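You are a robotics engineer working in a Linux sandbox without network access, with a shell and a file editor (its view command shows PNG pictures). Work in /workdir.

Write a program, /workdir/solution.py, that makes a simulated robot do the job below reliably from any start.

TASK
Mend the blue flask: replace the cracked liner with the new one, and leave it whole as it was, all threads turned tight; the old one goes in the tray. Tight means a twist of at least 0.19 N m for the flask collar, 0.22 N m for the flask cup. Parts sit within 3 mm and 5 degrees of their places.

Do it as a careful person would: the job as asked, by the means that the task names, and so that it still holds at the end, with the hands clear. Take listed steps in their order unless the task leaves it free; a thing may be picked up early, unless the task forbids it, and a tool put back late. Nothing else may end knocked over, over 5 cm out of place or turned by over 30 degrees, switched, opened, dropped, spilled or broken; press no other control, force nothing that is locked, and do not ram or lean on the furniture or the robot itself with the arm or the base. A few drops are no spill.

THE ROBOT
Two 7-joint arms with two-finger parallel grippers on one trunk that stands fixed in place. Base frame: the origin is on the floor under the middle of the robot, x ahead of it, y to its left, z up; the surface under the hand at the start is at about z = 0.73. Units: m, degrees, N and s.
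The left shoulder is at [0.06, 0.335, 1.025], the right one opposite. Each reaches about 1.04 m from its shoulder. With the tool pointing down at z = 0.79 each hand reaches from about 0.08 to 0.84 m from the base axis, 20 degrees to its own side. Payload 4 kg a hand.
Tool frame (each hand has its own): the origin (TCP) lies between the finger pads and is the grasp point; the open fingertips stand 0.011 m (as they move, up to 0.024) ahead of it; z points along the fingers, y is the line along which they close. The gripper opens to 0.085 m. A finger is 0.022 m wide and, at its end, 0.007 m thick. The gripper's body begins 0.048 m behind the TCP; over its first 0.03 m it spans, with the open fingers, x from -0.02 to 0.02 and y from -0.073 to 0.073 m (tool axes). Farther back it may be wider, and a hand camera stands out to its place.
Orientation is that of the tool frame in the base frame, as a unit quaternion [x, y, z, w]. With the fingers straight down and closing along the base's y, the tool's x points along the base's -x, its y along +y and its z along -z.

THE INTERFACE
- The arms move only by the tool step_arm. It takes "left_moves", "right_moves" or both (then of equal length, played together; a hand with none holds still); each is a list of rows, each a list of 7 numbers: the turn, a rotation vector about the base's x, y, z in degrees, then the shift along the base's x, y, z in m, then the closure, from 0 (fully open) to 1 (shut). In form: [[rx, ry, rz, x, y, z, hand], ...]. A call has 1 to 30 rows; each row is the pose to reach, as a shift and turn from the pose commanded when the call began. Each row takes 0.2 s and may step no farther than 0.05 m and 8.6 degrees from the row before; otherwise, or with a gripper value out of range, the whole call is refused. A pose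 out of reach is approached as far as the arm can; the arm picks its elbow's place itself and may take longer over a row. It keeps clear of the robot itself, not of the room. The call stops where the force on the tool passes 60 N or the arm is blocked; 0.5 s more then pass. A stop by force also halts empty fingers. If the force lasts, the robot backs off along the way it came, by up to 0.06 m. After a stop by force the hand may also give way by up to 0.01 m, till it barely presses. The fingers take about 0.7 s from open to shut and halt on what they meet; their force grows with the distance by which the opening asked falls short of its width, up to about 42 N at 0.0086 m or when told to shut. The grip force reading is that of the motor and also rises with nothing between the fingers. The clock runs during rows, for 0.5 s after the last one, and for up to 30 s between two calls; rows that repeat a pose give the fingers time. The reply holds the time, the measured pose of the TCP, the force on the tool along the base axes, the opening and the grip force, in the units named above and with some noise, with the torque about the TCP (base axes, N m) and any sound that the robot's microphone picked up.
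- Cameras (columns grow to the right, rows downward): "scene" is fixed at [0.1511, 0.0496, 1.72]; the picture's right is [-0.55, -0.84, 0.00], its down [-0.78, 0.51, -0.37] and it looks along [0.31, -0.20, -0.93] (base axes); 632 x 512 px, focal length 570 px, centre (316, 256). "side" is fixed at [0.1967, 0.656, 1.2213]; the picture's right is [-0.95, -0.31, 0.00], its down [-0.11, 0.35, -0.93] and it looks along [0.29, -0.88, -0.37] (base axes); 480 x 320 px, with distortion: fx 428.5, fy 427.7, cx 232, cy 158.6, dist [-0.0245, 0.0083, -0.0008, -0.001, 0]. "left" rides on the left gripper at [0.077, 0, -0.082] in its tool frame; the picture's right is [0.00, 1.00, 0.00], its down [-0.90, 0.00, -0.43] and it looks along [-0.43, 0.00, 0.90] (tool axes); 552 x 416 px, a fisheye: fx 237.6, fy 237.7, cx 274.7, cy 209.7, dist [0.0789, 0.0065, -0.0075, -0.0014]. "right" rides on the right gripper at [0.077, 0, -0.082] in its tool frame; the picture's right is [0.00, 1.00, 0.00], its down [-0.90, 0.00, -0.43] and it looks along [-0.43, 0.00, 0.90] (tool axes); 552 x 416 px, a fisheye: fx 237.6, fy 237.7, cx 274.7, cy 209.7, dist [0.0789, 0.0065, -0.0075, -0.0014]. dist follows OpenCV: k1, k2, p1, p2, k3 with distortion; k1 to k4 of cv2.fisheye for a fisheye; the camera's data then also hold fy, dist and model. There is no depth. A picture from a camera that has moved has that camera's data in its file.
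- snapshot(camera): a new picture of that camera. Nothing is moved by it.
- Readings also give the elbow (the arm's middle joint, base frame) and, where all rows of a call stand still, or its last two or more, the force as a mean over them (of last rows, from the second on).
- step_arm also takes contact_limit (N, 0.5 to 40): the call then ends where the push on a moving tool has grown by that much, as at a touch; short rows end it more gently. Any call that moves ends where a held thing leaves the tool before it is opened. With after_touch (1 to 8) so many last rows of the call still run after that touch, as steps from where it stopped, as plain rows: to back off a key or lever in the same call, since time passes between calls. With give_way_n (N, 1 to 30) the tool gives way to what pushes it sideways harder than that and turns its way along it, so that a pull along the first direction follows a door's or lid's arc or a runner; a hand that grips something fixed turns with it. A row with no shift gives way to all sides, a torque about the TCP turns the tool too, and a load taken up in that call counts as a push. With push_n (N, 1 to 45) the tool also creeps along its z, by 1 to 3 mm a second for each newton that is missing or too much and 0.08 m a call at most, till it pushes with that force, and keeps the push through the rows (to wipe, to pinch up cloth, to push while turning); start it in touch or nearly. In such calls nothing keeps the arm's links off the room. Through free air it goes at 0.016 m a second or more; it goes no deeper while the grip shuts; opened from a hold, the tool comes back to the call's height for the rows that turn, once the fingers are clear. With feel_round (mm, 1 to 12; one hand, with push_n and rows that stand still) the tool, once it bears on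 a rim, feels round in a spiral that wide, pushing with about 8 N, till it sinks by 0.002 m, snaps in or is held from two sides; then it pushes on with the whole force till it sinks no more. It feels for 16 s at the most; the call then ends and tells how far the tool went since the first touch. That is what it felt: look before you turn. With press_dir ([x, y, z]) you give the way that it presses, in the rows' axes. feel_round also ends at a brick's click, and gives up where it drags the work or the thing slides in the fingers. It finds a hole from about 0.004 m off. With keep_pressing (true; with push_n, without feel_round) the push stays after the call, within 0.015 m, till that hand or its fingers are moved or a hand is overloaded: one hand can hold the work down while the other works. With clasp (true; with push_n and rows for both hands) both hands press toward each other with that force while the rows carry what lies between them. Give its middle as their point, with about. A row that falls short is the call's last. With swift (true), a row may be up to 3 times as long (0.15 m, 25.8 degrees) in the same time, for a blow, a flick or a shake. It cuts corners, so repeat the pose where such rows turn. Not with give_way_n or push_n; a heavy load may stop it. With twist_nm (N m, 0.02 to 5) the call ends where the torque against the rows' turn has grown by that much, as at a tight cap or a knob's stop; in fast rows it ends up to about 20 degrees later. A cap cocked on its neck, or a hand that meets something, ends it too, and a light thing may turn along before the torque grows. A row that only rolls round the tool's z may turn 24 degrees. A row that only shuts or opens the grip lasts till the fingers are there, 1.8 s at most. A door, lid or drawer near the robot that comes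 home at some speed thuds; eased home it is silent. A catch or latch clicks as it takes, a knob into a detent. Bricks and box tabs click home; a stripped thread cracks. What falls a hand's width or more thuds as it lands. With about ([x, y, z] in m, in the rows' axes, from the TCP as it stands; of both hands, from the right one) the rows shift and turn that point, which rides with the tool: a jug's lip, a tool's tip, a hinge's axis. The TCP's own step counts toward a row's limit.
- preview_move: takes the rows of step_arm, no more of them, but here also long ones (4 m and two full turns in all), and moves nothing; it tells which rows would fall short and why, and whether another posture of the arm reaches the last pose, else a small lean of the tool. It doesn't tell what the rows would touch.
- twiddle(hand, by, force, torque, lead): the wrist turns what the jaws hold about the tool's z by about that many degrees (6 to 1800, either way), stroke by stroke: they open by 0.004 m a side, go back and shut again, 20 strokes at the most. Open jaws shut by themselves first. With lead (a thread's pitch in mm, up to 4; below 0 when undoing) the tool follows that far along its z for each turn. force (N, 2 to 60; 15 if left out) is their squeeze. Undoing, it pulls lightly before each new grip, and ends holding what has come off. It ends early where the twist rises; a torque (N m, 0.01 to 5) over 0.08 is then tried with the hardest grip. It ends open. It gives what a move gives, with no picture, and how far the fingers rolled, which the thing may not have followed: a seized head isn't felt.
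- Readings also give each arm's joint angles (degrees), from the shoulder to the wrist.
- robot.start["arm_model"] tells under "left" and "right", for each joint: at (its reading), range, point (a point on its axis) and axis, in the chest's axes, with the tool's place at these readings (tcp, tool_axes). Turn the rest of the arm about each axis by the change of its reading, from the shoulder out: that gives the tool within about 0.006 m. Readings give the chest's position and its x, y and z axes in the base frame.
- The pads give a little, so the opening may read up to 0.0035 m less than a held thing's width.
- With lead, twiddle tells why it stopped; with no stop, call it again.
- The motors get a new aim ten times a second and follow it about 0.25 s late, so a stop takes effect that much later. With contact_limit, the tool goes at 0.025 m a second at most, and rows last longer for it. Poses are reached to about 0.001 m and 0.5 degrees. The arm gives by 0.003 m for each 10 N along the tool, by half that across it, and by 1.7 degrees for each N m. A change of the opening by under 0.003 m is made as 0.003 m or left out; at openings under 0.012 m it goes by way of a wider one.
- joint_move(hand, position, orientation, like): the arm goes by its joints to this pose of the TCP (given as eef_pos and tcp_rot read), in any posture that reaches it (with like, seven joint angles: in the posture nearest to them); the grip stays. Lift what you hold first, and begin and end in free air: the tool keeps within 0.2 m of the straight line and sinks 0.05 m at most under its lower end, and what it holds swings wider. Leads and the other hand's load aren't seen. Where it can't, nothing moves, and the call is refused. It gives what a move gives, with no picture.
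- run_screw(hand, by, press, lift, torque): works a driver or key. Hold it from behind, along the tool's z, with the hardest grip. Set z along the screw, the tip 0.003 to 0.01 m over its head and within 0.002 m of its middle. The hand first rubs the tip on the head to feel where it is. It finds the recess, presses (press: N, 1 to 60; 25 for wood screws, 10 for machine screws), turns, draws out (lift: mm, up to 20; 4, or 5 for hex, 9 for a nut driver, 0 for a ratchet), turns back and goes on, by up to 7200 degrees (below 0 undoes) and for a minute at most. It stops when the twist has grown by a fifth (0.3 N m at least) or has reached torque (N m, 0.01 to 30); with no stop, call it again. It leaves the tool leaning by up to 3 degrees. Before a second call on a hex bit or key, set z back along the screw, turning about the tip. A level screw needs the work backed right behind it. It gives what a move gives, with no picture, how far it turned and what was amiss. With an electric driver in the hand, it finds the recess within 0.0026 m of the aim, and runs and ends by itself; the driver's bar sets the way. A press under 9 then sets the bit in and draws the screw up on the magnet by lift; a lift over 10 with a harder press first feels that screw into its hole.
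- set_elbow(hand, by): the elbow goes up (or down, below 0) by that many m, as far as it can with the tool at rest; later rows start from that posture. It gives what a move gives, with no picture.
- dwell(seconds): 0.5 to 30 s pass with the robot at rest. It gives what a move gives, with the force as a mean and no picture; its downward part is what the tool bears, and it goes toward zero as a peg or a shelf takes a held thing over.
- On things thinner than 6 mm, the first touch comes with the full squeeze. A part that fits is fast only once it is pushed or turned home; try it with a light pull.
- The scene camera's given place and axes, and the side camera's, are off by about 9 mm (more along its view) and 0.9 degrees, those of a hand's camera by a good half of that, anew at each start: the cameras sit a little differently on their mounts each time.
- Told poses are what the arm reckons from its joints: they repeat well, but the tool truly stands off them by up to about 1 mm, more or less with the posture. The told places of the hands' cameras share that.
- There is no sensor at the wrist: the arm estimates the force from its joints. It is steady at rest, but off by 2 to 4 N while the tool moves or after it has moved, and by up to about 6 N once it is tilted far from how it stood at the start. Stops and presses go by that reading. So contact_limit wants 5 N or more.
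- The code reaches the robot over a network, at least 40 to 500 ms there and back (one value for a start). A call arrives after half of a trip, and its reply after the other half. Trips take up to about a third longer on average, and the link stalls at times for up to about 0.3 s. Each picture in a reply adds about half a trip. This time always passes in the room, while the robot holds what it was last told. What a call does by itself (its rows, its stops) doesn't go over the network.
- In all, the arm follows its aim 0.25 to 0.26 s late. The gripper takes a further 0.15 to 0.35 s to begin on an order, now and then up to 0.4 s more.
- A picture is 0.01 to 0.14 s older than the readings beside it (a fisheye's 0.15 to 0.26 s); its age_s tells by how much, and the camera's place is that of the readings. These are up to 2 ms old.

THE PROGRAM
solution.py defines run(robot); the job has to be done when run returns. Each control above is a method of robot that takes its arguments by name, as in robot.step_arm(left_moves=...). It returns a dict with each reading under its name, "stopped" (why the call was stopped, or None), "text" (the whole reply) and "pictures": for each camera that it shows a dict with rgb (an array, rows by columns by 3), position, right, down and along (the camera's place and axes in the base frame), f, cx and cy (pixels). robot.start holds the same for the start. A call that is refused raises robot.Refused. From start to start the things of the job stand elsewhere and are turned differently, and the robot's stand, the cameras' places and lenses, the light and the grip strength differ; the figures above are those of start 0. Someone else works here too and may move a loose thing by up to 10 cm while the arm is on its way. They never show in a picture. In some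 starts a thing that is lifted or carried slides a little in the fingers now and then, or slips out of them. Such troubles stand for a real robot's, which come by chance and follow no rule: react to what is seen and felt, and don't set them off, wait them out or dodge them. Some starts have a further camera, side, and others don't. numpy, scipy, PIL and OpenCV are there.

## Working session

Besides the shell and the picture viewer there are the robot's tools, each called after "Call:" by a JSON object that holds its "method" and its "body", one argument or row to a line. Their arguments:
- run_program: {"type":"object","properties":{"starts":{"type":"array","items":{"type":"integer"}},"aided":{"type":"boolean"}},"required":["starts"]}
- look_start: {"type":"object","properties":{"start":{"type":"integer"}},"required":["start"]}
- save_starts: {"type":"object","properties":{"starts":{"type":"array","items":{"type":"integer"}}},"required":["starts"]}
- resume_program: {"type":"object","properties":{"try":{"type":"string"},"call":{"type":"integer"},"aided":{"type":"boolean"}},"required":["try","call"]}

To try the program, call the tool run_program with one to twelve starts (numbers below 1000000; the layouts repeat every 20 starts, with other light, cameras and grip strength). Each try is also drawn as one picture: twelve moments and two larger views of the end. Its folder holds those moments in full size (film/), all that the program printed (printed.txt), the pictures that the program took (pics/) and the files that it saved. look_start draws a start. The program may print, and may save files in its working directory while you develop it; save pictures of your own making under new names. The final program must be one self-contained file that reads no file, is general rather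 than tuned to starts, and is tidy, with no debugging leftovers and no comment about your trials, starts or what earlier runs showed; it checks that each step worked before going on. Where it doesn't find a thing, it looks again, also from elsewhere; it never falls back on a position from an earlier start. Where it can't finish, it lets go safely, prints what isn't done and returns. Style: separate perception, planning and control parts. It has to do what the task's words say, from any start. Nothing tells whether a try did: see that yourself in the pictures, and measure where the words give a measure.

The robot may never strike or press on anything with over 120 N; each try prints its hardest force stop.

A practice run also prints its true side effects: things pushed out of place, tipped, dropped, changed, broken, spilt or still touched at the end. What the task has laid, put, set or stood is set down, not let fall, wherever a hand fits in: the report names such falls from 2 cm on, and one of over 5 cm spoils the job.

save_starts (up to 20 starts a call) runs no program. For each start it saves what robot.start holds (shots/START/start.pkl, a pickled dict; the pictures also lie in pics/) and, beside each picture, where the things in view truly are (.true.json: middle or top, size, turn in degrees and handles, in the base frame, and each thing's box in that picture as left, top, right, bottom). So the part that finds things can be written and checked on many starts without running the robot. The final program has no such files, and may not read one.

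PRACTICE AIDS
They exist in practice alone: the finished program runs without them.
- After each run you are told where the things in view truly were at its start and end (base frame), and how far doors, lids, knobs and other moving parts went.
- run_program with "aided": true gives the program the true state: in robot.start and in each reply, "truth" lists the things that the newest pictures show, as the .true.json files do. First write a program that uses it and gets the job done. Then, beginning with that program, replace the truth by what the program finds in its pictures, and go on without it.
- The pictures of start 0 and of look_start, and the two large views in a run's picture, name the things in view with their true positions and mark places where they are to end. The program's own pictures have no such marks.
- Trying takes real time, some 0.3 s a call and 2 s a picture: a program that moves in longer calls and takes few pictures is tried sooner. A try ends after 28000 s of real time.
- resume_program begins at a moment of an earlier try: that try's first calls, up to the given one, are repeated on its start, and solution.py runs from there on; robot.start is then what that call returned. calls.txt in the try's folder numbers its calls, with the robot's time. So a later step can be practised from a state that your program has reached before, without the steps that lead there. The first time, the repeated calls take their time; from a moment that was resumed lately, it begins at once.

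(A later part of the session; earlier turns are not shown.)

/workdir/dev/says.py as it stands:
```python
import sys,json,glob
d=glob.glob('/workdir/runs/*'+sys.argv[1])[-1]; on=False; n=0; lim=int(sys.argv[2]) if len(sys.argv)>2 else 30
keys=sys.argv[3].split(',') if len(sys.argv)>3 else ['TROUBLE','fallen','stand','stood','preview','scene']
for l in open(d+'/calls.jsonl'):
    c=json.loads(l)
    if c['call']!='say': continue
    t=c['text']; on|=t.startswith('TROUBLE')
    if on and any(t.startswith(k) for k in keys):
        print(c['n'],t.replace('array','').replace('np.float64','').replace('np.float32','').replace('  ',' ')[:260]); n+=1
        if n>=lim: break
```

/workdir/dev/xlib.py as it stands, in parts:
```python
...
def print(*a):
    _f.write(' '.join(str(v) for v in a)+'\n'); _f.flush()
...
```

Call:
{"method": "run_program", "body": {
  "starts": [4202,4208,4209,4214,4217,4303,4305,4310,4315,4318]
}}

```text
start 4202: the program ran to its end; ended at 1160 s after 581 calls; force stops 0; side effects: none; picture: runs/049_start4202/film.png
truly, at the start (base frame, m): flask casing middle [0.514, 0.096, 0.805], turned -117.0 degrees; new liner middle [0.464, 0.196, 0.817], turned -163.0 degrees; flask cup middle [0.514, 0.096, 0.896], turned -117.0 degrees; tray top [0.415, -0.19, 0.734], turned -90.0 degrees; tray middle [0.415, -0.19, 0.745], turned -90.0 degrees
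truly, at the end (base frame, m): flask casing middle [0.515, 0.097, 0.805], turned -122.0 degrees; new liner middle [0.515, 0.096, 0.825], turned 160.0 degrees; flask cup middle [0.515, 0.097, 0.896], turned -27.0 degrees; cracked liner middle [0.415, -0.194, 0.821], turned 9.0 degrees; tray top [0.415, -0.19, 0.734], turned -90.0 degrees; lemon box middle [0.465, 0.405, 0.739], turned -4.0 degrees; leaflet middle [0.75, 0.125, 0.863], turned -96.0 degrees; tray middle [0.415, -0.19, 0.745], turned -90.0 degrees; lime box middle [0.485, 0.485, 0.739], turned 3.0 degrees; teal mailer right inner wall middle [0.345, 0.508, 0.731], turned to -0.0 degrees (shut 90.0, open 0.0); teal mailer right wall top middle [0.345, 0.535, 0.731], turned to -0.0 degrees (shut 90.0, open 0.0); teal mailer right back ear middle [0.417, 0.569, 0.731], turned to 0.0 degrees (shut 90.0, open 0.0); teal mailer right lid wing middle [0.493, 0.577, 0.731], turned to 0.0 degrees (shut 90.0, open 0.0)
truly, parts that move: teal mailer right inner wall turns from 90 (shut) to 0 (open) degrees: -0 at the start, -0 to -0 on the way, -0 at the end; teal mailer right wall top turns from 90 (shut) to 0 (open) degrees: -0 at the start, -0 to -0 on the way, -0 at the end; teal mailer right back ear turns from 90 (shut) to 0 (open) degrees: 0 at the start, 0 to 0 on the way, 0 at the end; teal mailer right lid wing turns from 90 (shut) to 0 (open) degrees: 0 at the start, 0 to 0 on the way, 0 at the end; teal mailer right outer wall turns from 90 (shut) to 0 (open) degrees: -0 at the start, -0 to -0 on the way, -0 at the end; teal mailer right front ear turns from 90 (shut) to 0 (open) degrees: -0 at the start, -0 to -0 on the way, -0 at the end
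TEST DROP collar [ 0.62 -0.18]
Trouble: the collar was dropped for the test.
Done: the flask is mended and the cracked liner is in the tray.

start 4208: the program ran to its end; ended at 1164 s after 559 calls; force stops 0; side effects: none; picture: runs/049_start4208/film.png
truly, at the start (base frame, m): flask casing middle [0.36, 0.012, 0.805], turned -123.0 degrees; new liner middle [0.416, 0.187, 0.817], turned 169.0 degrees; flask cup middle [0.36, 0.012, 0.896], turned -123.0 degrees; tray top [0.415, -0.19, 0.734], turned -90.0 degrees; tray middle [0.415, -0.19, 0.745], turned -90.0 degrees; lemon box middle [0.465, 0.405, 0.739], turned -4.0 degrees
truly, at the end (base frame, m): flask casing middle [0.358, 0.013, 0.805], turned -118.0 degrees; new liner middle [0.358, 0.013, 0.825], turned -18.0 degrees; flask cup middle [0.358, 0.013, 0.896], turned -49.0 degrees; cracked liner middle [0.417, -0.193, 0.821], turned -61.0 degrees; tray middle [0.415, -0.19, 0.745], turned -90.0 degrees; lemon box middle [0.465, 0.405, 0.739], turned -4.0 degrees; lime box middle [0.485, 0.485, 0.739], turned 3.0 degrees
truly, parts that move: teal mailer right inner wall turns from 90 (shut) to 0 (open) degrees: -0 at the start, -0 to -0 on the way, -0 at the end; teal mailer right wall top turns from 90 (shut) to 0 (open) degrees: -0 at the start, -0 to -0 on the way, -0 at the end; teal mailer right outer wall turns from 90 (shut) to 0 (open) degrees: -0 at the start, -0 to -0 on the way, -0 at the end; teal mailer right back ear turns from 90 (shut) to 0 (open) degrees: 0 at the start, 0 to 0 on the way, 0 at the end; teal mailer right lid wing turns from 90 (shut) to 0 (open) degrees: 0 at the start, 0 to 0 on the way, 0 at the end; teal mailer right front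 ear turns from 90 (shut) to 0 (open) degrees: -0 at the start, -0 to -0 on the way, -0 at the end
TEST DROP new liner [0.5  0.02]
Trouble: the new liner was dropped for the test.
Trouble: the new liner has slipped out of the left hand.
Trouble: the cup cannot be gripped where it stands.
Done: the flask is mended and the cracked liner is in the tray.

start 4209: the program ran to its end; ended at 874 s after 481 calls; force stops 0; side effects: none; picture: runs/049_start4209/film.png
truly, at the start (base frame, m): flask casing middle [0.416, 0.104, 0.805], turned -72.0 degrees; new liner middle [0.551, 0.118, 0.817], turned -117.0 degrees; flask cup middle [0.416, 0.104, 0.896], turned -72.0 degrees; tray top [0.515, -0.19, 0.734], turned -90.0 degrees; tray middle [0.515, -0.19, 0.745], turned -90.0 degrees; lemon box middle [0.565, 0.405, 0.739], turned -4.0 degrees
truly, at the end (base frame, m): flask casing middle [0.417, 0.106, 0.805], turned -69.0 degrees; new liner middle [0.417, 0.106, 0.825], turned -112.0 degrees; flask cup middle [0.417, 0.106, 0.896], turned 17.0 degrees; cracked liner middle [0.517, -0.191, 0.821], turned -11.0 degrees; tray top [0.515, -0.19, 0.734], turned -90.0 degrees; lemon box middle [0.565, 0.405, 0.739], turned -4.0 degrees; tray middle [0.515, -0.19, 0.745], turned -90.0 degrees; teal mailer right inner wall middle [0.445, 0.508, 0.731], turned to -0.0 degrees (shut 90.0, open 0.0); teal mailer right wall top middle [0.445, 0.535, 0.731], turned to -0.0 degrees (shut 90.0, open 0.0); lime box middle [0.585, 0.485, 0.739], turned 3.0 degrees; teal mailer right outer wall middle [0.445, 0.562, 0.731], turned to -0.0 degrees (shut 90.0, open 0.0); teal mailer right front ear middle [0.373, 0.569, 0.731], turned to -0.0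 degrees (shut 90.0, open 0.0)
truly, parts that move: teal mailer right inner wall turns from 90 (shut) to 0 (open) degrees: -0 at the start, -0 to -0 on the way, -0 at the end; teal mailer right wall top turns from 90 (shut) to 0 (open) degrees: -0 at the start, -0 to -0 on the way, -0 at the end; teal mailer right outer wall turns from 90 (shut) to 0 (open) degrees: -0 at the start, -0 to -0 on the way, -0 at the end; teal mailer right front ear turns from 90 (shut) to 0 (open) degrees: -0 at the start, -0 to -0 on the way, -0 at the end
TEST DROP collar [ 0.34 -0.14]
Trouble: the collar was dropped for the test.
Done: the flask is mended and the cracked liner is in the tray.

start 4214: the program ran to its end; ended at 939 s after 531 calls; force stops 0; side effects: none; picture: runs/049_start4214/film.png
truly, at the start (base frame, m): flask casing middle [0.51, 0.164, 0.805], turned -94.0 degrees; new liner middle [0.527, 0.247, 0.817], turned 124.0 degrees; flask cup middle [0.51, 0.164, 0.896], turned -94.0 degrees; tray top [0.328, 0.045, 0.734], turned 18.0 degrees; lemon box middle [0.465, 0.405, 0.739], turned -4.0 degrees; tray middle [0.328, 0.045, 0.745], turned 18.0 degrees; lime box middle [0.485, 0.485, 0.739], turned 3.0 degrees; teal mailer right inner wall middle [0.345, 0.508, 0.731], turned to -0.0 degrees (shut 90.0, open 0.0); teal mailer right wall top middle [0.345, 0.535, 0.731], turned to -0.0 degrees (shut 90.0, open 0.0); teal mailer right back ear middle [0.417, 0.569, 0.731], turned to 0.0 degrees (shut 90.0, open 0.0); teal mailer right outer wall middle [0.345, 0.562, 0.731], turned to -0.0 degrees (shut 90.0, open 0.0); teal mailer right lid wing middle [0.493, 0.577, 0.731], turned to 0.0 degrees (shut 90.0, open 0.0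); teal mailer right front ear middle [0.272, 0.569, 0.731], turned to -0.0 degrees (shut 90.0, open 0.0)
truly, at the end (base frame, m): flask casing middle [0.509, 0.163, 0.805], turned -98.0 degrees; new liner middle [0.509, 0.163, 0.825], turned 52.0 degrees; flask cup middle [0.509, 0.163, 0.896], turned 50.0 degrees; cracked liner middle [0.328, 0.042, 0.821], turned 129.0 degrees; tray top [0.328, 0.045, 0.734], turned 18.0 degrees; lemon box middle [0.465, 0.405, 0.739], turned -4.0 degrees; lime box middle [0.485, 0.485, 0.739], turned 3.0 degrees; teal mailer right inner wall middle [0.345, 0.508, 0.731], turned to -0.0 degrees (shut 90.0, open 0.0); tray middle [0.328, 0.045, 0.745], turned 18.0 degrees; teal mailer right wall top middle [0.345, 0.535, 0.731], turned to -0.0 degrees (shut 90.0, open 0.0); teal mailer right outer wall middle [0.345, 0.562, 0.731], turned to -0.0 degrees (shut 90.0, open 0.0)
truly, parts that move: teal mailer right inner wall turns from 90 (shut) to 0 (open) degrees: -0 at the start, -0 to -0 on the way, -0 at the end; teal mailer right wall top turns from 90 (shut) to 0 (open) degrees: -0 at the start, -0 to -0 on the way, -0 at the end; teal mailer right back ear turns from 90 (shut) to 0 (open) degrees: 0 at the start, 0 to 0 on the way, 0 at the end; teal mailer right outer wall turns from 90 (shut) to 0 (open) degrees: -0 at the start, -0 to -0 on the way, -0 at the end; teal mailer right lid wing turns from 90 (shut) to 0 (open) degrees: 0 at the start, 0 to 0 on the way, 0 at the end; teal mailer right front ear turns from 90 (shut) to 0 (open) degrees: -0 at the start, -0 to -0 on the way, -0 at the end
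TEST DROP cup [ 0.44 -0.1 ]
Trouble: the cup was dropped for the test.
Trouble: the new liner has slipped out of the right hand.
Done: the flask is mended and the cracked liner is in the tray.

start 4217: the program ran to its end; ended at 1011 s after 493 calls; force stops 0; side effects: none; picture: runs/049_start4217/film.png
truly, at the start (base frame, m): flask casing middle [0.594, 0.086, 0.805], turned -73.0 degrees; new liner middle [0.478, 0.119, 0.817], turned 102.0 degrees; flask cup middle [0.594, 0.086, 0.896], turned -73.0 degrees; tray top [0.515, -0.19, 0.734], turned -90.0 degrees; lemon box middle [0.565, 0.405, 0.739], turned -4.0 degrees; tray middle [0.515, -0.19, 0.745], turned -90.0 degrees; lime box middle [0.585, 0.485, 0.739], turned 3.0 degrees; teal mailer right inner wall middle [0.445, 0.508, 0.731], turned to -0.0 degrees (shut 90.0, open 0.0); teal mailer right wall top middle [0.445, 0.535, 0.731], turned to -0.0 degrees (shut 90.0, open 0.0); teal mailer right outer wall middle [0.445, 0.562, 0.731], turned to -0.0 degrees (shut 90.0, open 0.0)
truly, at the end (base frame, m): flask casing middle [0.594, 0.088, 0.805], turned -85.0 degrees; new liner middle [0.594, 0.088, 0.825], turned -27.0 degrees; flask cup middle [0.594, 0.088, 0.896], turned 11.0 degrees; cracked liner middle [0.518, -0.193, 0.821], turned 97.0 degrees; tray top [0.515, -0.19, 0.734], turned -90.0 degrees; lemon box middle [0.565, 0.405, 0.739], turned -4.0 degrees; leaflet middle [0.844, -0.02, 0.863], turned -82.0 degrees; lime box middle [0.585, 0.485, 0.739], turned 3.0 degrees; tray middle [0.515, -0.19, 0.745], turned -90.0 degrees; teal mailer right inner wall middle [0.445, 0.508, 0.731], turned to -0.0 degrees (shut 90.0, open 0.0)
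truly, parts that move: teal mailer right inner wall turns from 90 (shut) to 0 (open) degrees: -0 at the start, -0 to -0 on the way, -0 at the end; teal mailer right wall top turns from 90 (shut) to 0 (open) degrees: -0 at the start, -0 to -0 on the way, -0 at the end; teal mailer right outer wall turns from 90 (shut) to 0 (open) degrees: -0 at the start, -0 to -0 on the way, -0 at the end; teal mailer right back ear turns from 90 (shut) to 0 (open) degrees: 0 at the start, 0 to 0 on the way, 0 at the end; teal mailer right front ear turns from 90 (shut) to 0 (open) degrees: -0 at the start, -0 to -0 on the way, -0 at the end; teal mailer right lid wing turns from 90 (shut) to 0 (open) degrees: 0 at the start, 0 to 0 on the way, 0 at the end
TEST DROP stopper [ 0.58 -0.08]
Trouble: the stopper was dropped for the test.
Done: the flask is mended and the cracked liner is in the tray.

start 4303: the program ran to its end; ended at 1397 s after 689 calls; force stops 0; side effects: none; picture: runs/049_start4303/film.png
truly, at the start (base frame, m): flask casing middle [0.468, -0.076, 0.805], turned -37.0 degrees; new liner middle [0.589, -0.082, 0.817], turned -54.0 degrees; flask cup middle [0.468, -0.076, 0.896], turned -37.0 degrees; tray top [0.465, -0.29, 0.734], turned -90.0 degrees; tray middle [0.465, -0.29, 0.745], turned -90.0 degrees
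truly, at the end (base frame, m): flask casing middle [0.473, -0.077, 0.805], turned -33.0 degrees; new liner middle [0.473, -0.078, 0.825], turned -41.0 degrees; flask stopper middle [0.34, -0.12, 0.745], turned 104.0 degrees; flask cup middle [0.34, -0.019, 0.77], turned -111.0 degrees; cracked liner middle [0.467, -0.294, 0.821], turned 28.0 degrees; tray top [0.465, -0.29, 0.734], turned -90.0 degrees; tray middle [0.465, -0.29, 0.745], turned -90.0 degrees; lemon box middle [0.515, 0.305, 0.739], turned -4.0 degrees; lime box middle [0.535, 0.385, 0.739], turned 3.0 degrees; teal mailer right inner wall middle [0.395, 0.408, 0.731], turned to -0.0 degrees (shut 90.0, open 0.0); teal mailer right wall top middle [0.395, 0.435, 0.731], turned to -0.0 degrees (shut 90.0, open 0.0); teal mailer right outer wall middle [0.395, 0.462, 0.731], turned to -0.0 degrees (shut 90.0, open 0.0); teal mailer right back ear middle [0.467, 0.469, 0.731], turned to 0.0 degrees (shut 90.0, open 0.0)
truly, parts that move: teal mailer right inner wall turns from 90 (shut) to 0 (open) degrees: -0 at the start, -0 to -0 on the way, -0 at the end; teal mailer right wall top turns from 90 (shut) to 0 (open) degrees: -0 at the start, -0 to -0 on the way, -0 at the end; teal mailer right outer wall turns from 90 (shut) to 0 (open) degrees: -0 at the start, -0 to -0 on the way, -0 at the end; teal mailer right back ear turns from 90 (shut) to 0 (open) degrees: 0 at the start, 0 to 0 on the way, 0 at the end; teal mailer right front ear turns from 90 (shut) to 0 (open) degrees: -0 at the start, -0 to -0 on the way, -0 at the end; teal mailer right lid wing turns from 90 (shut) to 0 (open) degrees: 0 at the start, 0 to 0 on the way, 0 at the end
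TEST DROP collar [0.32 0.08]
Trouble: the collar was dropped for the test.
Trouble: the collar is not found.
Trouble: the collar is not found.
Trouble: the collar is not found.
Trouble: the collar is not found.
Trouble: the collar is not found.
Trouble: the collar is not found.
Trouble: the collar is not found.
Trouble: the collar is not found.
Trouble: the collar is not found.
Trouble: the collar is not found.
Trouble: the collar is not found.
Not done: the collar is not known to be in place on the flask.
Not done: the stopper is not known to be in place on the flask.
Not done: the cup is not known to be in place on the flask.
Not done: the cracked liner is not known to be in the tray.

start 4305: the program ran to its end; ended at 824 s after 365 calls; force stops 0; side effects: none; picture: runs/049_start4305/film.png
truly, at the start (base frame, m): flask casing middle [0.453, 0.132, 0.805], turned -162.0 degrees; new liner middle [0.33, 0.096, 0.817], turned -113.0 degrees; flask cup middle [0.453, 0.132, 0.896], turned -162.0 degrees; tray top [0.415, -0.19, 0.734], turned -90.0 degrees; tray middle [0.415, -0.19, 0.745], turned -90.0 degrees; lemon box middle [0.465, 0.405, 0.739], turned -4.0 degrees; leaflet middle [0.672, 0.068, 0.863], turned -96.0 degrees
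truly, at the end (base frame, m): 
truly, parts that move: teal mailer right inner wall turns from 90 (shut) to 0 (open) degrees: -0 at the start, -0 to -0 on the way, -0 at the end; teal mailer right wall top turns from 90 (shut) to 0 (open) degrees: -0 at the start, -0 to -0 on the way, -0 at the end; teal mailer right back ear turns from 90 (shut) to 0 (open) degrees: 0 at the start, 0 to 0 on the way, 0 at the end; teal mailer right outer wall turns from 90 (shut) to 0 (open) degrees: -0 at the start, -0 to -0 on the way, -0 at the end; teal mailer right lid wing turns from 90 (shut) to 0 (open) degrees: 0 at the start, 0 to 0 on the way, 0 at the end; teal mailer right front ear turns from 90 (shut) to 0 (open) degrees: -0 at the start, -0 to -0 on the way, -0 at the end
TEST DROP collar [0.3 0.2]
Trouble: the collar was dropped for the test.
Trouble: the new liner cannot be gripped where it lies.
Trouble: the new liner cannot be gripped where it lies.
Trouble: the new liner cannot be gripped where it lies.
Trouble: the new liner cannot be gripped where it lies.
Trouble: the new liner cannot be gripped where it lies.
Trouble: the new liner cannot be gripped where it lies.
Trouble: the new liner cannot be gripped where it lies.
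Trouble: the new liner cannot be gripped where it lies.
Trouble: the new liner cannot be gripped where it lies.
Trouble: the new liner cannot be gripped where it lies.
Trouble: the new liner cannot be gripped where it lies.
Not done: the new liner is not known to be in place on the flask.
Not done: the collar is not known to be in place on the flask.
Not done: the stopper is not known to be in place on the flask.
Not done: the cup is not known to be in place on the flask.
Not done: the cracked liner is not known to be in the tray.

start 4310: the program ran to its end; ended at 903 s after 487 calls; force stops 0; side effects: none; picture: runs/049_start4310/film.png
truly, at the start (base frame, m): flask casing middle [0.385, 0.064, 0.805], turned -71.0 degrees; new liner middle [0.482, 0.164, 0.817], turned -47.0 degrees; flask cup middle [0.385, 0.064, 0.896], turned -71.0 degrees; tray top [0.468, -0.137, 0.734], turned -27.0 degrees; tray middle [0.468, -0.137, 0.745], turned -27.0 degrees; lemon box middle [0.465, 0.305, 0.739], turned -4.0 degrees; lime box middle [0.485, 0.385, 0.739], turned 3.0 degrees; teal mailer right inner wall middle [0.345, 0.408, 0.731], turned to -0.0 degrees (shut 90.0, open 0.0); teal mailer right wall top middle [0.345, 0.435, 0.731], turned to -0.0 degrees (shut 90.0, open 0.0); leaflet middle [0.751, -0.19, 0.863], turned -91.0 degrees
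truly, at the end (base frame, m): flask casing middle [0.383, 0.065, 0.805], turned -80.0 degrees; new liner middle [0.383, 0.065, 0.825], turned 168.0 degrees; flask cup middle [0.383, 0.065, 0.896], turned -76.0 degrees; cracked liner middle [0.468, -0.14, 0.821], turned -1.0 degrees; lemon box middle [0.465, 0.305, 0.739], turned -4.0 degrees; lime box middle [0.485, 0.385, 0.739], turned 3.0 degrees; teal mailer right inner wall middle [0.345, 0.408, 0.731], turned to -0.0 degrees (shut 90.0, open 0.0); teal mailer right wall top middle [0.345, 0.435, 0.731], turned to -0.0 degrees (shut 90.0, open 0.0); teal mailer right outer wall middle [0.345, 0.462, 0.731], turned to -0.0 degrees (shut 90.0, open 0.0); teal mailer right back ear middle [0.417, 0.469, 0.731], turned to 0.0 degrees (shut 90.0, open 0.0); tray middle [0.468, -0.137, 0.745], turned -27.0 degrees; teal mailer right front ear middle [0.273, 0.469, 0.731], turned to -0.0 degrees (shut 90.0, open 0.0); teal mailer right lid wing middle [0.493, 0.477, 0.731], turned to 0.0 degrees (shut 90.0, open 0.0)
truly, parts that move: teal mailer right inner wall turns from 90 (shut) to 0 (open) degrees: -0 at the start, -0 to -0 on the way, -0 at the end; teal mailer right wall top turns from 90 (shut) to 0 (open) degrees: -0 at the start, -0 to -0 on the way, -0 at the end; teal mailer right back ear turns from 90 (shut) to 0 (open) degrees: 0 at the start, 0 to 0 on the way, 0 at the end; teal mailer right outer wall turns from 90 (shut) to 0 (open) degrees: -0 at the start, -0 to -0 on the way, -0 at the end; teal mailer right lid wing turns from 90 (shut) to 0 (open) degrees: 0 at the start, 0 to 0 on the way, 0 at the end; teal mailer right front ear turns from 90 (shut) to 0 (open) degrees: -0 at the start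, -0 to -0 on the way, -0 at the end; teal mailer lid turns from 90 (shut) to 0 (open) degrees: -0 at the start, -0 to -0 on the way, -0 at the end; teal mailer back wall turns from 90 (shut) to 0 (open) degrees: -0 at the start, -0 to -0 on the way, -0 at the end
TEST DROP cup [0.56 0.06]
Trouble: the cup was dropped for the test.
Trouble: joint_move was refused: it found no way there; nothing moved.
Done: the flask is mended and the cracked liner is in the tray.

start 4315: the program ran to its end; ended at 889 s after 475 calls; force stops 0; side effects: none; picture: runs/049_start4315/film.png
truly, at the start (base frame, m): flask casing middle [0.373, -0.029, 0.805], turned -73.0 degrees; new liner middle [0.544, 0.205, 0.817], turned -100.0 degrees; flask cup middle [0.373, -0.029, 0.896], turned -73.0 degrees; tray top [0.415, -0.19, 0.734], turned -90.0 degrees; tray middle [0.415, -0.19, 0.745], turned -90.0 degrees; lemon box middle [0.465, 0.405, 0.739], turned -4.0 degrees; leaflet middle [0.705, -0.101, 0.863], turned -92.0 degrees
truly, at the end (base frame, m): flask casing middle [0.372, -0.028, 0.805], turned -75.0 degrees; new liner middle [0.372, -0.028, 0.825], turned 147.0 degrees; flask cup middle [0.372, -0.028, 0.896], turned 116.0 degrees; cracked liner middle [0.417, -0.191, 0.821], turned 18.0 degrees; tray middle [0.415, -0.19, 0.745], turned -90.0 degrees; lemon box middle [0.465, 0.405, 0.739], turned -4.0 degrees; leaflet middle [0.705, -0.101, 0.863], turned -92.0 degrees
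truly, parts that move: teal mailer right inner wall turns from 90 (shut) to 0 (open) degrees: -0 at the start, -0 to -0 on the way, -0 at the end; teal mailer right wall top turns from 90 (shut) to 0 (open) degrees: -0 at the start, -0 to -0 on the way, -0 at the end; teal mailer right lid wing turns from 90 (shut) to 0 (open) degrees: 0 at the start, 0 to 0 on the way, 0 at the end; teal mailer right back ear turns from 90 (shut) to 0 (open) degrees: 0 at the start, 0 to 0 on the way, 0 at the end; teal mailer right outer wall turns from 90 (shut) to 0 (open) degrees: -0 at the start, -0 to -0 on the way, -0 at the end
TEST DROP cup [0.24 0.04]
Trouble: the cup was dropped for the test.
Done: the flask is mended and the cracked liner is in the tray.

start 4318: the program ran to its end; ended at 1318 s after 664 calls; force stops 0; side effects: none; picture: runs/049_start4318/film.png
truly, at the start (base frame, m): flask casing middle [0.593, 0.078, 0.805], turned -109.0 degrees; new liner middle [0.436, 0.014, 0.817], turned 150.0 degrees; flask cup middle [0.593, 0.078, 0.896], turned -109.0 degrees; tray top [0.515, -0.19, 0.734], turned -90.0 degrees; tray middle [0.515, -0.19, 0.745], turned -90.0 degrees
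truly, at the end (base frame, m): flask casing middle [0.594, 0.079, 0.805], turned -123.0 degrees; new liner middle [0.594, 0.079, 0.825], turned 125.0 degrees; flask cup middle [0.594, 0.079, 0.896], turned -39.0 degrees; cracked liner middle [0.517, -0.195, 0.821], turned -28.0 degrees; tray top [0.514, -0.19, 0.734], turned -90.0 degrees; lemon box middle [0.565, 0.405, 0.739], turned -4.0 degrees; lime box middle [0.585, 0.485, 0.739], turned 3.0 degrees; tray middle [0.514, -0.19, 0.745], turned -90.0 degrees; leaflet middle [0.843, -0.025, 0.863], turned -100.0 degrees; teal mailer right inner wall middle [0.445, 0.508, 0.731], turned to -0.0 degrees (shut 90.0, open 0.0); teal mailer right wall top middle [0.445, 0.535, 0.731], turned to -0.0 degrees (shut 90.0, open 0.0)
truly, parts that move: teal mailer right inner wall turns from 90 (shut) to 0 (open) degrees: -0 at the start, -0 to -0 on the way, -0 at the end; teal mailer right wall top turns from 90 (shut) to 0 (open) degrees: -0 at the start, -0 to -0 on the way, -0 at the end; teal mailer right outer wall turns from 90 (shut) to 0 (open) degrees: -0 at the start, -0 to -0 on the way, -0 at the end; teal mailer right front ear turns from 90 (shut) to 0 (open) degrees: -0 at the start, -0 to -0 on the way, -0 at the end; teal mailer right back ear turns from 90 (shut) to 0 (open) degrees: 0 at the start, 0 to 0 on the way, 0 at the end
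TEST DROP collar [ 0.68 -0.26]
Trouble: the collar was dropped for the test.
Trouble: the right hand fell short of a pose.
Done: the flask is mended and the cracked liner is in the tray.
```

```bash
cd /workdir; for s in 4202 4208 4209 4214 4217 4303 4305 4310 4315 4318; do echo "== $s"; python dev/says.py 049_start$s 9 TROUBLE,stand,scene | python -c "
import sys,re
for l in sys.stdin:
    l=re.sub(r\"'(cup|stopper|collar|new liner|cracked liner)': \(\[[^\]]*\]\),? ?\",'',l) if ' scene ' in l else l
    print(l.rstrip()[:200])"; done; grep -c blocked runs/049*/calls.jsonl
```

```text
== 4202
175 TROUBLE the collar was dropped for the test
201 scene ['cracked liner'] [0.48  0.0589] {} {'collar': (([ 0.5758, -0.1832, 0.7676]), ([ 0., 0., -1.]))}
206 stand collar right [-0.0022 0.0015] 0.44 [ 0.1353 -0.0327 -0.9903] [ 0.1386 0.0131 -0.9903] Pose(foot=([ 0.64 , -0.28 , 0.7676]), axis=([ 0., 0., -1.]), quality=0.0)
249 scene ['cracked liner'] [0.4799 0.0589] {} {'collar': (([ 0.6409, -0.2799, 0.7676]), ([ 0., 0., -1.]))}
253 stand collar right [-0.0015 0.  ] 0.61 [ 0.0783 -0.8253 -0.5592] [ 0.0997 -0.9458 -0.309 ] Pose(foot=([ 0.6386, -0.2653, 0.753 ]), axis=([ 0.0744, -0.7845, 0.6157]), quality=0.0)
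337 scene ['cracked liner'] [0.4796 0.0591] {} {}
== 4208
42 TROUBLE the new liner was dropped for the test
64 scene ['cracked liner', 'collar', 'stopper', 'cup'] [0.3594 0.0121] {} {'new liner': (([ 0.4863, -0.0046, 0.7534]), ([0.5 , 0.866, 0.  ]))}
68 stand new liner left [ 0.0045 -0.003 ] 0.42 [-0.2408 -0.7031 -0.6691] [-0.0653 -0.6659 -0.7431] Pose(foot=([0.5  , 0.02 , 0.7304]), axis=([-0., -0., 1.]), quality=0.0)
80 TROUBLE the new liner has slipped out of the left hand
107 scene ['cracked liner', 'collar', 'stopper', 'cup'] [0.3594 0.0124] {} {'new liner': (([ 0.52 , -0.0035, 0.7534]), ([0.342 , 0.9397, 0.  ]))}
111 stand new liner left [ 0.0049 -0.0023] 0.39 [-0.1057 -0.634 -0.766 ] [-0.0747 -0.7624 -0.6428] Pose(foot=([0.5  , 0.02 , 0.7304]), axis=([-0., -0., 1.]), quality=0.0)
185 scene ['cracked liner', 'collar', 'stopper', 'cup'] [0.3594 0.0123] {} {}
429 TROUBLE the cup cannot be gripped where it stands
455 scene ['new liner', 'collar', 'stopper'] [0.3583 0.0131] {} {}
== 4209
155 TROUBLE the collar was dropped for the test
181 scene ['cracked liner'] [0.4174 0.1054] {} {'collar': (([ 0.3175, -0.0515, 0.7677]), ([ 0., 0., -1.]))}
187 stand collar right [-0.0022 0.0015] 0.42 [ 0.704 -0.6394 -0.309 ] [-0.0102 0.829 -0.5592] Pose(foot=([ 0.5803, -0.0348, 0.7531]), axis=([-0.0166, 0.7878, 0.6157]), quality=0.0)
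262 scene ['cracked liner'] [0.4174 0.1054] {} {}
== 4214
115 TROUBLE the cup was dropped for the test
140 scene ['cracked liner', 'collar', 'stopper'] [0.4386 0.1006] {} {'cup': (([ 0.4137, -0.0645, 0.7677]), ([ 0.6393, -0.7618, -0.1045]))}
143 stand cup right [0.0007 0.0008] 0.44 [-0.4924 0.667 -0.5592] [ 0.3296 -0.5519 -0.766 ] Pose(foot=([ 0.42 , -0.12 , 0.7315]), axis=([ 0., -0., 1.]), quality=0.0)
205 scene ['cracked liner', 'collar', 'stopper'] [0.4388 0.1006] {} {}
318 TROUBLE the new liner has slipped out of the right hand
345 scene [] [0.438 0.1 ] {} {}
== 4217
136 TROUBLE the stopper was dropped for the test
162 scene ['cracked liner', 'collar'] [0.5177 0.0206] {} {'stopper': (([ 0.5994, -0.071 , 0.7418]), ([-0.5567, -0.6634, 0.5  ]))}
166 stand stopper right [0.0008 0.0008] 0.42 [ 0.0909 0.1054 -0.9903] [ 0.6842 -0.3909 -0.6157] Pose(foot=([ 0.36 , -0.16 , 0.731]), axis=([ 0., -0., 1.]), quality=0.0)
229 scene ['cracked liner', 'collar'] [0.5174 0.0203] {} {}
== 4303
151 TROUBLE the collar was dropped for the test
177 scene ['cracked liner'] [ 0.4694 -0.0764] {} {}
241 TROUBLE the collar is not found
267 scene ['new liner'] [ 0.47 -0.076] {} {}
285 TROUBLE the collar is not found
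311 scene ['new liner'] [ 0.4706 -0.0771] {} {}
329 TROUBLE the collar is not found
355 scene ['new liner'] [ 0.4708 -0.0769] {} {}
373 TROUBLE the collar is not found
== 4305
159 TROUBLE the collar was dropped for the test
185 scene ['cracked liner'] [0.4394 0.0989] {} {'new liner': (([0.3583, 0.1096, 0.7533]), ([ 0.6428, -0.766 , 0.  ])), 'collar': (([0.271 , 0.1345, 0.7678]), ([ 0., 0., -1.]))}
185 TROUBLE the new liner cannot be gripped where it lies
203 scene ['cracked liner'] [0.4394 0.0989] {} {'new liner': (([0.3581, 0.1101, 0.7533]), ([ 0.6428, -0.766 , 0.  ])), 'collar': (([0.2703, 0.135 , 0.7678]), ([ 0., 0., -1.]))}
203 TROUBLE the new liner cannot be gripped where it lies
221 scene ['cracked liner'] [0.4394 0.0986] {} {'new liner': (([0.3583, 0.1099, 0.7533]), ([ 0.6428, -0.766 , 0.  ])), 'collar': (([0.2705, 0.1348, 0.7678]), ([ 0., 0., -1.]))}
221 TROUBLE the new liner cannot be gripped where it lies
239 scene ['cracked liner'] [0.4394 0.0989] {} {'new liner': (([0.3576, 0.1099, 0.7533]), ([ 0.6428, -0.766 , 0.  ])), 'collar': (([0.2703, 0.135 , 0.7678]), ([ 0., 0., -1.]))}
239 TROUBLE the new liner cannot be gripped where it lies
== 4310
109 TROUBLE the cup was dropped for the test
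118 TROUBLE joint_move was refused: it found no way there; nothing moved
139 scene ['cracked liner', 'collar', 'stopper'] [0.382 0.064] {} {'cup': (([0.5849, 0.0905, 0.7659]), ([-0.4973, -0.8613, -0.1045]))}
142 stand cup right [0. 0.] 0.51 [ 0.3814 0.6378 -0.6691] [-0.4696 0.576 -0.6691] Pose(foot=([0.52 , 0.04 , 0.7296]), axis=([-0., 0., 1.]), quality=0.0)
210 scene ['cracked liner', 'collar', 'stopper'] [0.382 0.064] {} {}
== 4315
107 TROUBLE the cup was dropped for the test
132 scene ['cracked liner', 'collar', 'stopper'] [ 0.3737 -0.0286] {} {'cup': (([0.2748, 0.0264, 0.7666]), ([-0.9345, 0.3401, -0.1045]))}
135 stand cup right [0.0007 0.0008] 0.59 [ 0.7135 -0.2077 -0.6691] [ 0.6344 -0.3871 -0.6691] Pose(foot=([ 0.24 , -0.04 , 0.7303]), axis=([ 0., -0., 1.]), quality=0.0)
211 scene ['cracked liner', 'collar', 'stopper'] [ 0.3737 -0.0286] {} {}
== 4318
167 TROUBLE the collar was dropped for the test
193 scene ['cracked liner'] [ 0.5609 -0.0409] {} {'collar': (([ 0.6677, -0.2383, 0.7672]), ([ 0., 0., -1.]))}
198 stand collar right [-0.0015 0.0008] 0.42 [ 0. 0. -1.] [ 0. 0. -1.] Pose(foot=([0.48 , 0.14 , 0.7672]), axis=([ 0., -0., -1.]), quality=0.0)
240 scene ['cracked liner'] [ 0.5609 -0.0409] {} {'collar': (([0.4808, 0.141 , 0.7672]), ([ 0., 0., -1.]))}
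244 stand collar left [0.0007 0.  ] 0.49 [-0.6771 -0.4784 -0.5592] [-0.3891 -0.8678 -0.309 ] Pose(foot=([0.4862, 0.1534, 0.7526]), axis=([-0.3318, -0.7147, 0.6157]), quality=0.0)
324 scene ['cracked liner'] [ 0.5606 -0.0409] {} {}
390 TROUBLE the right hand fell short of a pose
419 scene ['new liner'] [ 0.5604 -0.0409] {} {}
runs/049_start4202/calls.jsonl:0
runs/049_start4208/calls.jsonl:0
runs/049_start4209/calls.jsonl:0
runs/049_start4214/calls.jsonl:0
runs/049_start4217/calls.jsonl:0
runs/049_start4303/calls.jsonl:0
runs/049_start4305/calls.jsonl:0
runs/049_start4310/calls.jsonl:0
runs/049_start4315/calls.jsonl:0
runs/049_start4318/calls.jsonl:0
```

View /workdir/runs/049_start4305/film.png

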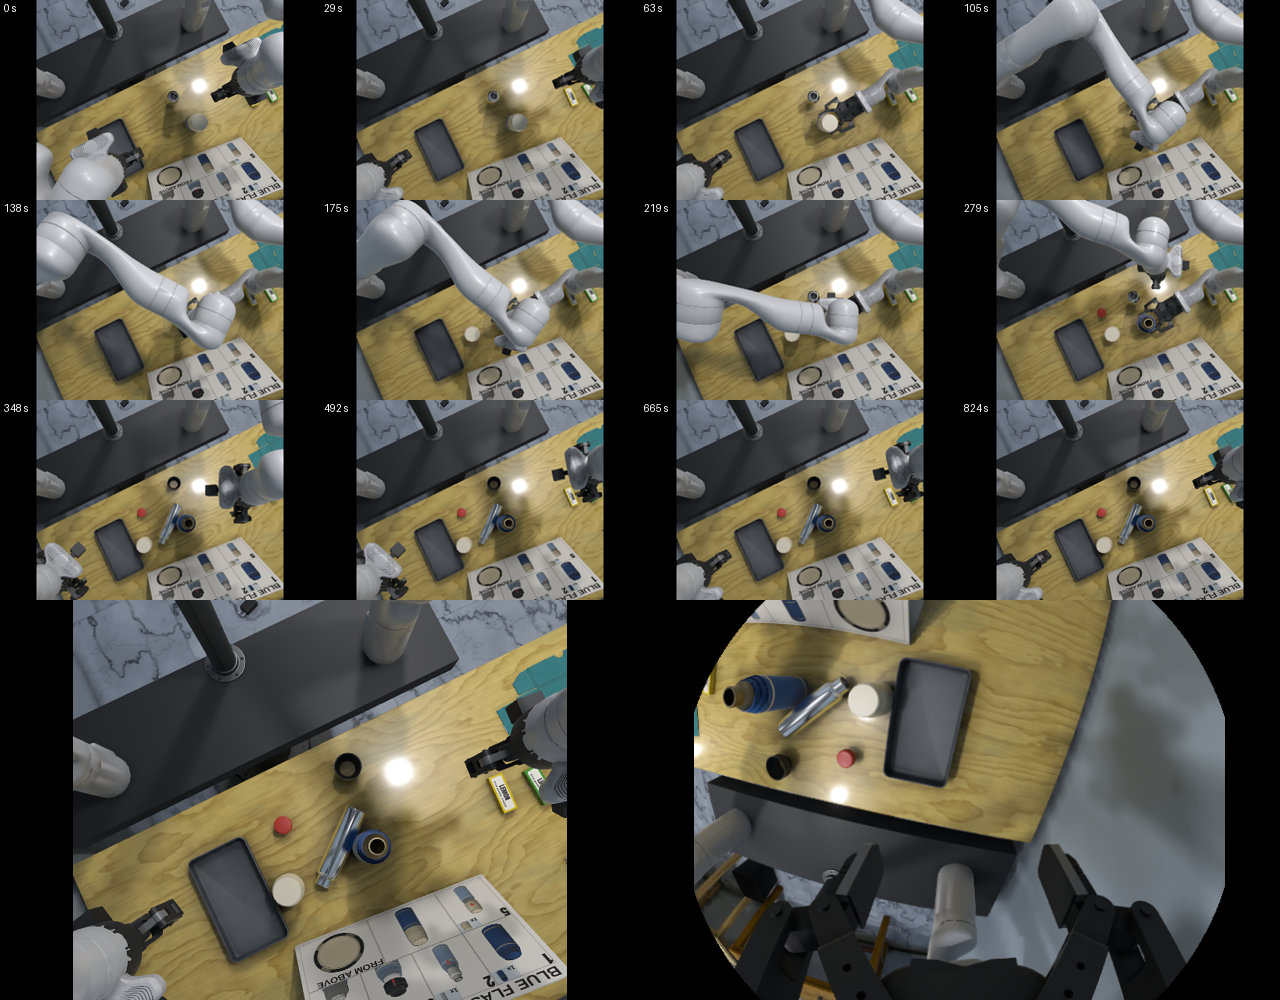

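View /workdir/runs/049_start4303/film.png

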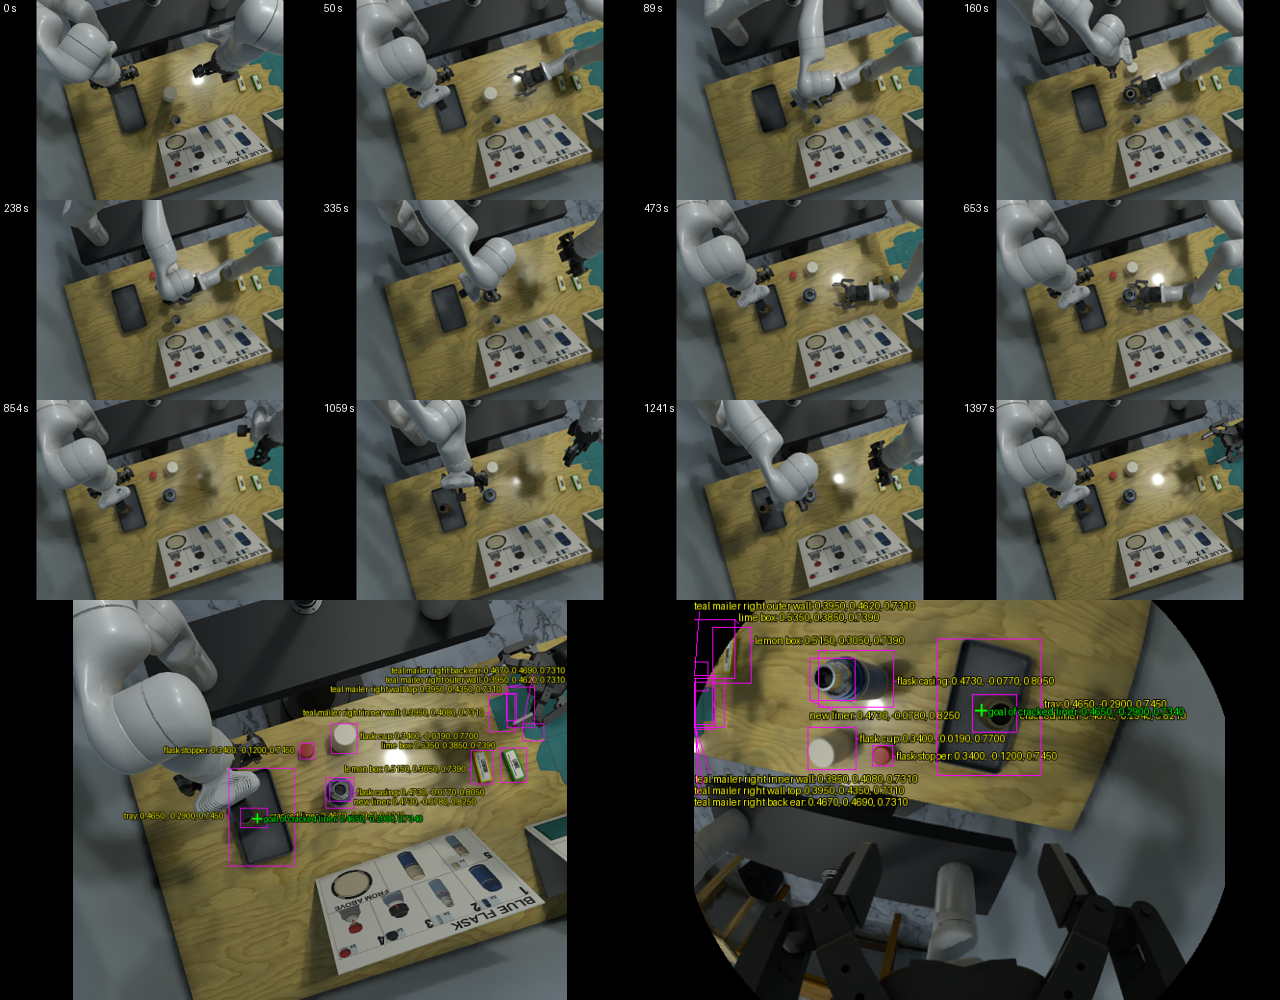

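```bash
cd /workdir && python - <<'E'
import json
def show(run,a,b):
    print('==',run)
    for l in open(f'/workdir/runs/049_start{run}/calls.jsonl'):
        c=json.loads(l)
        if not a<=c['n']<=b: continue
        if c['call']=='say':
            if not c['text'].startswith(('find','tray','slide','note','preview')): print(c['n'],c['text'][:200].replace('np.float64',''))
            continue
        r=c['reply']
        if c['call'] in('snapshot','preview_move'): continue
        h='left' if 'left_moves' in c['args'] and 'right_moves' not in c['args'] or c['args'].get('hand')=='left' else 'right'
        snd=[x for x in r['text'].split('\n') if 'sound' in x or 'heard' in x]
        if run==4305 and not snd and c['n']<157: continue
        print(c['n'],'/'.join(c['stack'][-4:-1])[-30:],h[0],r[h+'_eef_pos'],r[h+'_wrist_force'],r[h+'_finger_gap'],[round(x) for x in r[h+'_joint angles']],snd,(r['stopped'] or '')[:60])
show(4305,125,168); show(4310,108,121); show(4318,386,393); show(4208,75,81); show(4208,424,430)
E
```

```text
== 4305
157 follow/go/move r [0.299, 0.1979, 0.9591] [-0.1, -0.7, -0.2] 0.082 [79, 33, 21, 80, -13, 58, 6] [] 
158 follow/go/move r [0.3, 0.2001, 0.975] [-1.2, -0.7, 1.7] 0.082 [75, 37, 18, 69, -11, 71, 3] [] 
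159 follow/go/move r [0.3001, 0.1998, 0.9898] [1.2, -0.8, -0.7] 0.082 [73, 40, 17, 59, -11, 82, 3] [] 
159 TROUBLE the collar was dropped for the test
160 let_go/go/move r [0.2994, 0.1993, 1.0304] [-1.0, -0.8, 0.8] 0.082 [73, 39, 17, 53, -11, 88, 2] [] 
161 follow/go/move r [0.2994, 0.1994, 1.0304] [-1.0, -0.8, 0.8] 0.082 [73, 39, 17, 53, -11, 88, 2] [] 
162 clear_hands/go/move r [0.4, -0.2599, 1.0995] [-0.1, 0.9, -0.4] 0.082 [45, 5, 37, 92, -3, 84, 5] [] 
163 clear_hands/set_gap/rows r [0.4, -0.2594, 1.0994] [-0.1, 0.9, -0.4] 0.0853 [45, 5, 37, 92, -3, 84, 5] [] 
164 release_flask/set_gap/rows l [0.4396, 0.1, 0.8155] [-1.3, 1.9, 0.0] 0.0848 [-15, 74, -3, 114, 98, -83, 8] [] 
165 release_flask/go/move l [0.429, 0.2229, 0.8159] [0.1, 1.0, 0.2] 0.0848 [-26, 73, 6, 108, 113, -92, 3] [] 
166 release_flask/go/move l [0.4283, 0.2225, 1.0001] [-1.2, 1.6, 0.2] 0.0848 [-26, 46, 6, 117, 114, -98, -14] [] 
167 clear_hands/go/move l [0.4209, 0.2202, 1.0999] [-0.4, 1.3, -0.5] 0.0848 [-26, 30, 8, 121, 110, -102, -26] [] 
168 survey/tour/change_posture l [0.4205, 0.2199, 1.12] [1.8, -0.7, 0.3] 0.0848 [10, 9, -9, 83, 2, 88, 99] [] 
== 4310
108 follow/go/move r [0.5593, 0.0582, 0.9738] [1.0, 0.4, -0.3] 0.0853 [48, 45, 26, 54, 158, -79, -143] [] 
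109 follow/go/move r [0.5603, 0.0603, 0.9893] [0.8, 0.5, -0.8] 0.0853 [46, 50, 25, 41, 161, -92, -148] [] 
109 TROUBLE the cup was dropped for the test
110 let_go/go/move r [0.5598, 0.0601, 1.0304] [0.5, 0.5, -1.2] 0.0853 [46, 51, 33, 32, 154, -101, -147] [] 
111 follow/go/move r [0.56, 0.06, 1.0295] [0.5, 0.7, -1.2] 0.0853 [46, 51, 33, 32, 154, -101, -147] [] 
112 clear_hands/go/move r [0.4002, -0.2596, 1.1003] [1.5, 0.2, -1.1] 0.0853 [80, 26, 102, 93, 154, -92, -145] [] 
113 release_flask/set_gap/rows l [0.3835, 0.0619, 0.8144] [-0.7, 1.6, -0.2] 0.0853 [-13, 76, -6, 124, 93, -80, 20] [] 
114 release_flask/go/move l [0.3726, 0.1862, 0.815] [-1.0, 0.9, 0.4] 0.0853 [-26, 75, 5, 120, 112, -86, 15] [] 
115 release_flask/go/move l [0.3726, 0.1867, 0.9993] [-0.8, 0.4, -1.3] 0.0853 [-25, 44, 7, 129, 114, -94, -4] [] 
116 clear_hands/go/move l [0.4197, 0.2193, 1.1003] [-1.1, 2.1, -1.1] 0.0853 [-27, 30, 8, 121, 110, -102, -26] [] 
117 survey/tour/change_posture l [0.4198, 0.2191, 1.1203] [-0.4, 1.4, -1.6] 0.0853 [8, 9, -11, 83, 2, 88, 99] [] 
118 REFUSED joint_move it found no way there; nothing moved
118 TROUBLE joint_move was refused: it found no way there; nothing moved
119 let_go/go/move l [0.4195, 0.2199, 1.1606] [-0.8, 0.7, -1.6] 0.0853 [8, 9, -11, 76, 2, 95, 99] [] 
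120 follow/go/move l [0.4194, 0.2199, 1.1606] [-0.9, 0.5, -1.6] 0.0853 [8, 9, -11, 76, 2, 95, 99] [] 
121 clear_hands/go/move l [0.4001, 0.2996, 1.0998] [-0.5, -0.8, -0.1] 0.0853 [6, 4, 1, 92, 0, 84, 1] [] 
== 4318
386 flask ['new liner'] [ 0.5599 -0.0412] [ 0.5603 -0.042 ] 0.38 0.42
387 locate/set_gap/rows r [0.5598, -0.0409, 0.9899] [0.6, 0.6, -0.3] 0.0825 [41, 40, 24, 61, -16, 82, -80] [] 
388 fly/go/move r [0.4834, 0.1676, 1.0002] [-1.6, -0.6, 0.2] 0.0825 [48, 33, -4, 75, 3, 48, -2] [] 
389 locate collar False (array([-0.0006, -0.0006]), (0.4))
390 fly/go/move r [0.483, 0.1679, 0.948] [-1.1, 0.4, 1.7] 0.0825 [48, 36, -3, 80, 4, 40, -2] [] 
390 TROUBLE the right hand fell short of a pose
391 let_go/go/move r [0.483, 0.1674, 0.9995] [0.5, 0.9, -1.2] 0.0825 [47, 33, -4, 75, 3, 48, -2] [] 
392 follow/go/move r [0.4833, 0.1674, 0.9996] [0.7, -0.2, 0.3] 0.0825 [47, 37, -4, 66, 3, 60, -1] [] 
393 follow/go/move r [0.4831, 0.1679, 0.9994] [0.7, -0.8, -1.0] 0.0825 [48, 41, -4, 56, 3, 70, -1] [] 
== 4208
75 follow/go/move l [0.5408, 0.0931, 0.8443] [1.1, 0.5, -0.3] 0.0704 [-2, 51, -10, 84, -38, 63, 127] [] 
76 follow/go/move l [0.541, 0.0928, 0.8231] [0.9, 1.0, 2.7] 0.0704 [-5, 56, -12, 82, -40, 64, 131] [] 
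77 stand_up/feel/move l [0.5419, 0.0933, 0.7598] [-0.7, 1.1, 1.6] 0.0704 [-5, 63, -13, 81, -40, 60, 135] [] 
78 grip/set_gap/rows l [0.5417, 0.0934, 0.7609] [1.6, 0.4, 3.6] 0.044 [-5, 63, -13, 81, -40, 60, 135] [] 
79 follow/go/move l [0.5408, 0.0939, 0.8749] [-0.9, 1.3, 0.5] 0.0307 [-5, 51, -12, 82, -40, 68, 127] [] stopped in row 7 (left hand): the held thing left the tool; 
80 stand_up/set_gap/rows l [0.5407, 0.094, 0.8751] [-1.3, 1.8, -0.3] 0.0704 [-5, 51, -12, 82, -40, 68, 127] [] 
80 TROUBLE the new liner has slipped out of the left hand
81 let_go/go/move l [0.5408, 0.0945, 1.0006] [-0.4, 0.7, -1.2] 0.0704 [-5, 41, -13, 75, -38, 80, 116] [] 
== 4208
424 fly/go/move r [0.261, 0.1203, 1.0003] [3.1, 0.0, -0.3] 0.0853 [35, 38, -58, 78, 32, 80, 50] [] 
425 locate cup False (array([0., 0.]), (0.59))
426 fly/go/move r [0.2603, 0.1218, 0.8402] [1.7, -0.7, 0.1] 0.0853 [37, 49, -50, 92, 42, 60, 41] [] 
427 locate cup True (array([0.0406, 0.0831]), (0.51))
428 fly/go/move r [0.2607, 0.1207, 1.0012] [1.7, -0.5, -0.5] 0.0853 [35, 39, -58, 78, 32, 81, 49] [] 
429 locate cup False (array([0.04  , 0.0831]), (0.62))
429 TROUBLE the cup cannot be gripped where it stands
430 let_go/go/move r [0.2608, 0.1206, 1.0414] [0.7, 0.6, -0.3] 0.0853 [36, 37, -58, 72, 30, 87, 51] [] 
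```

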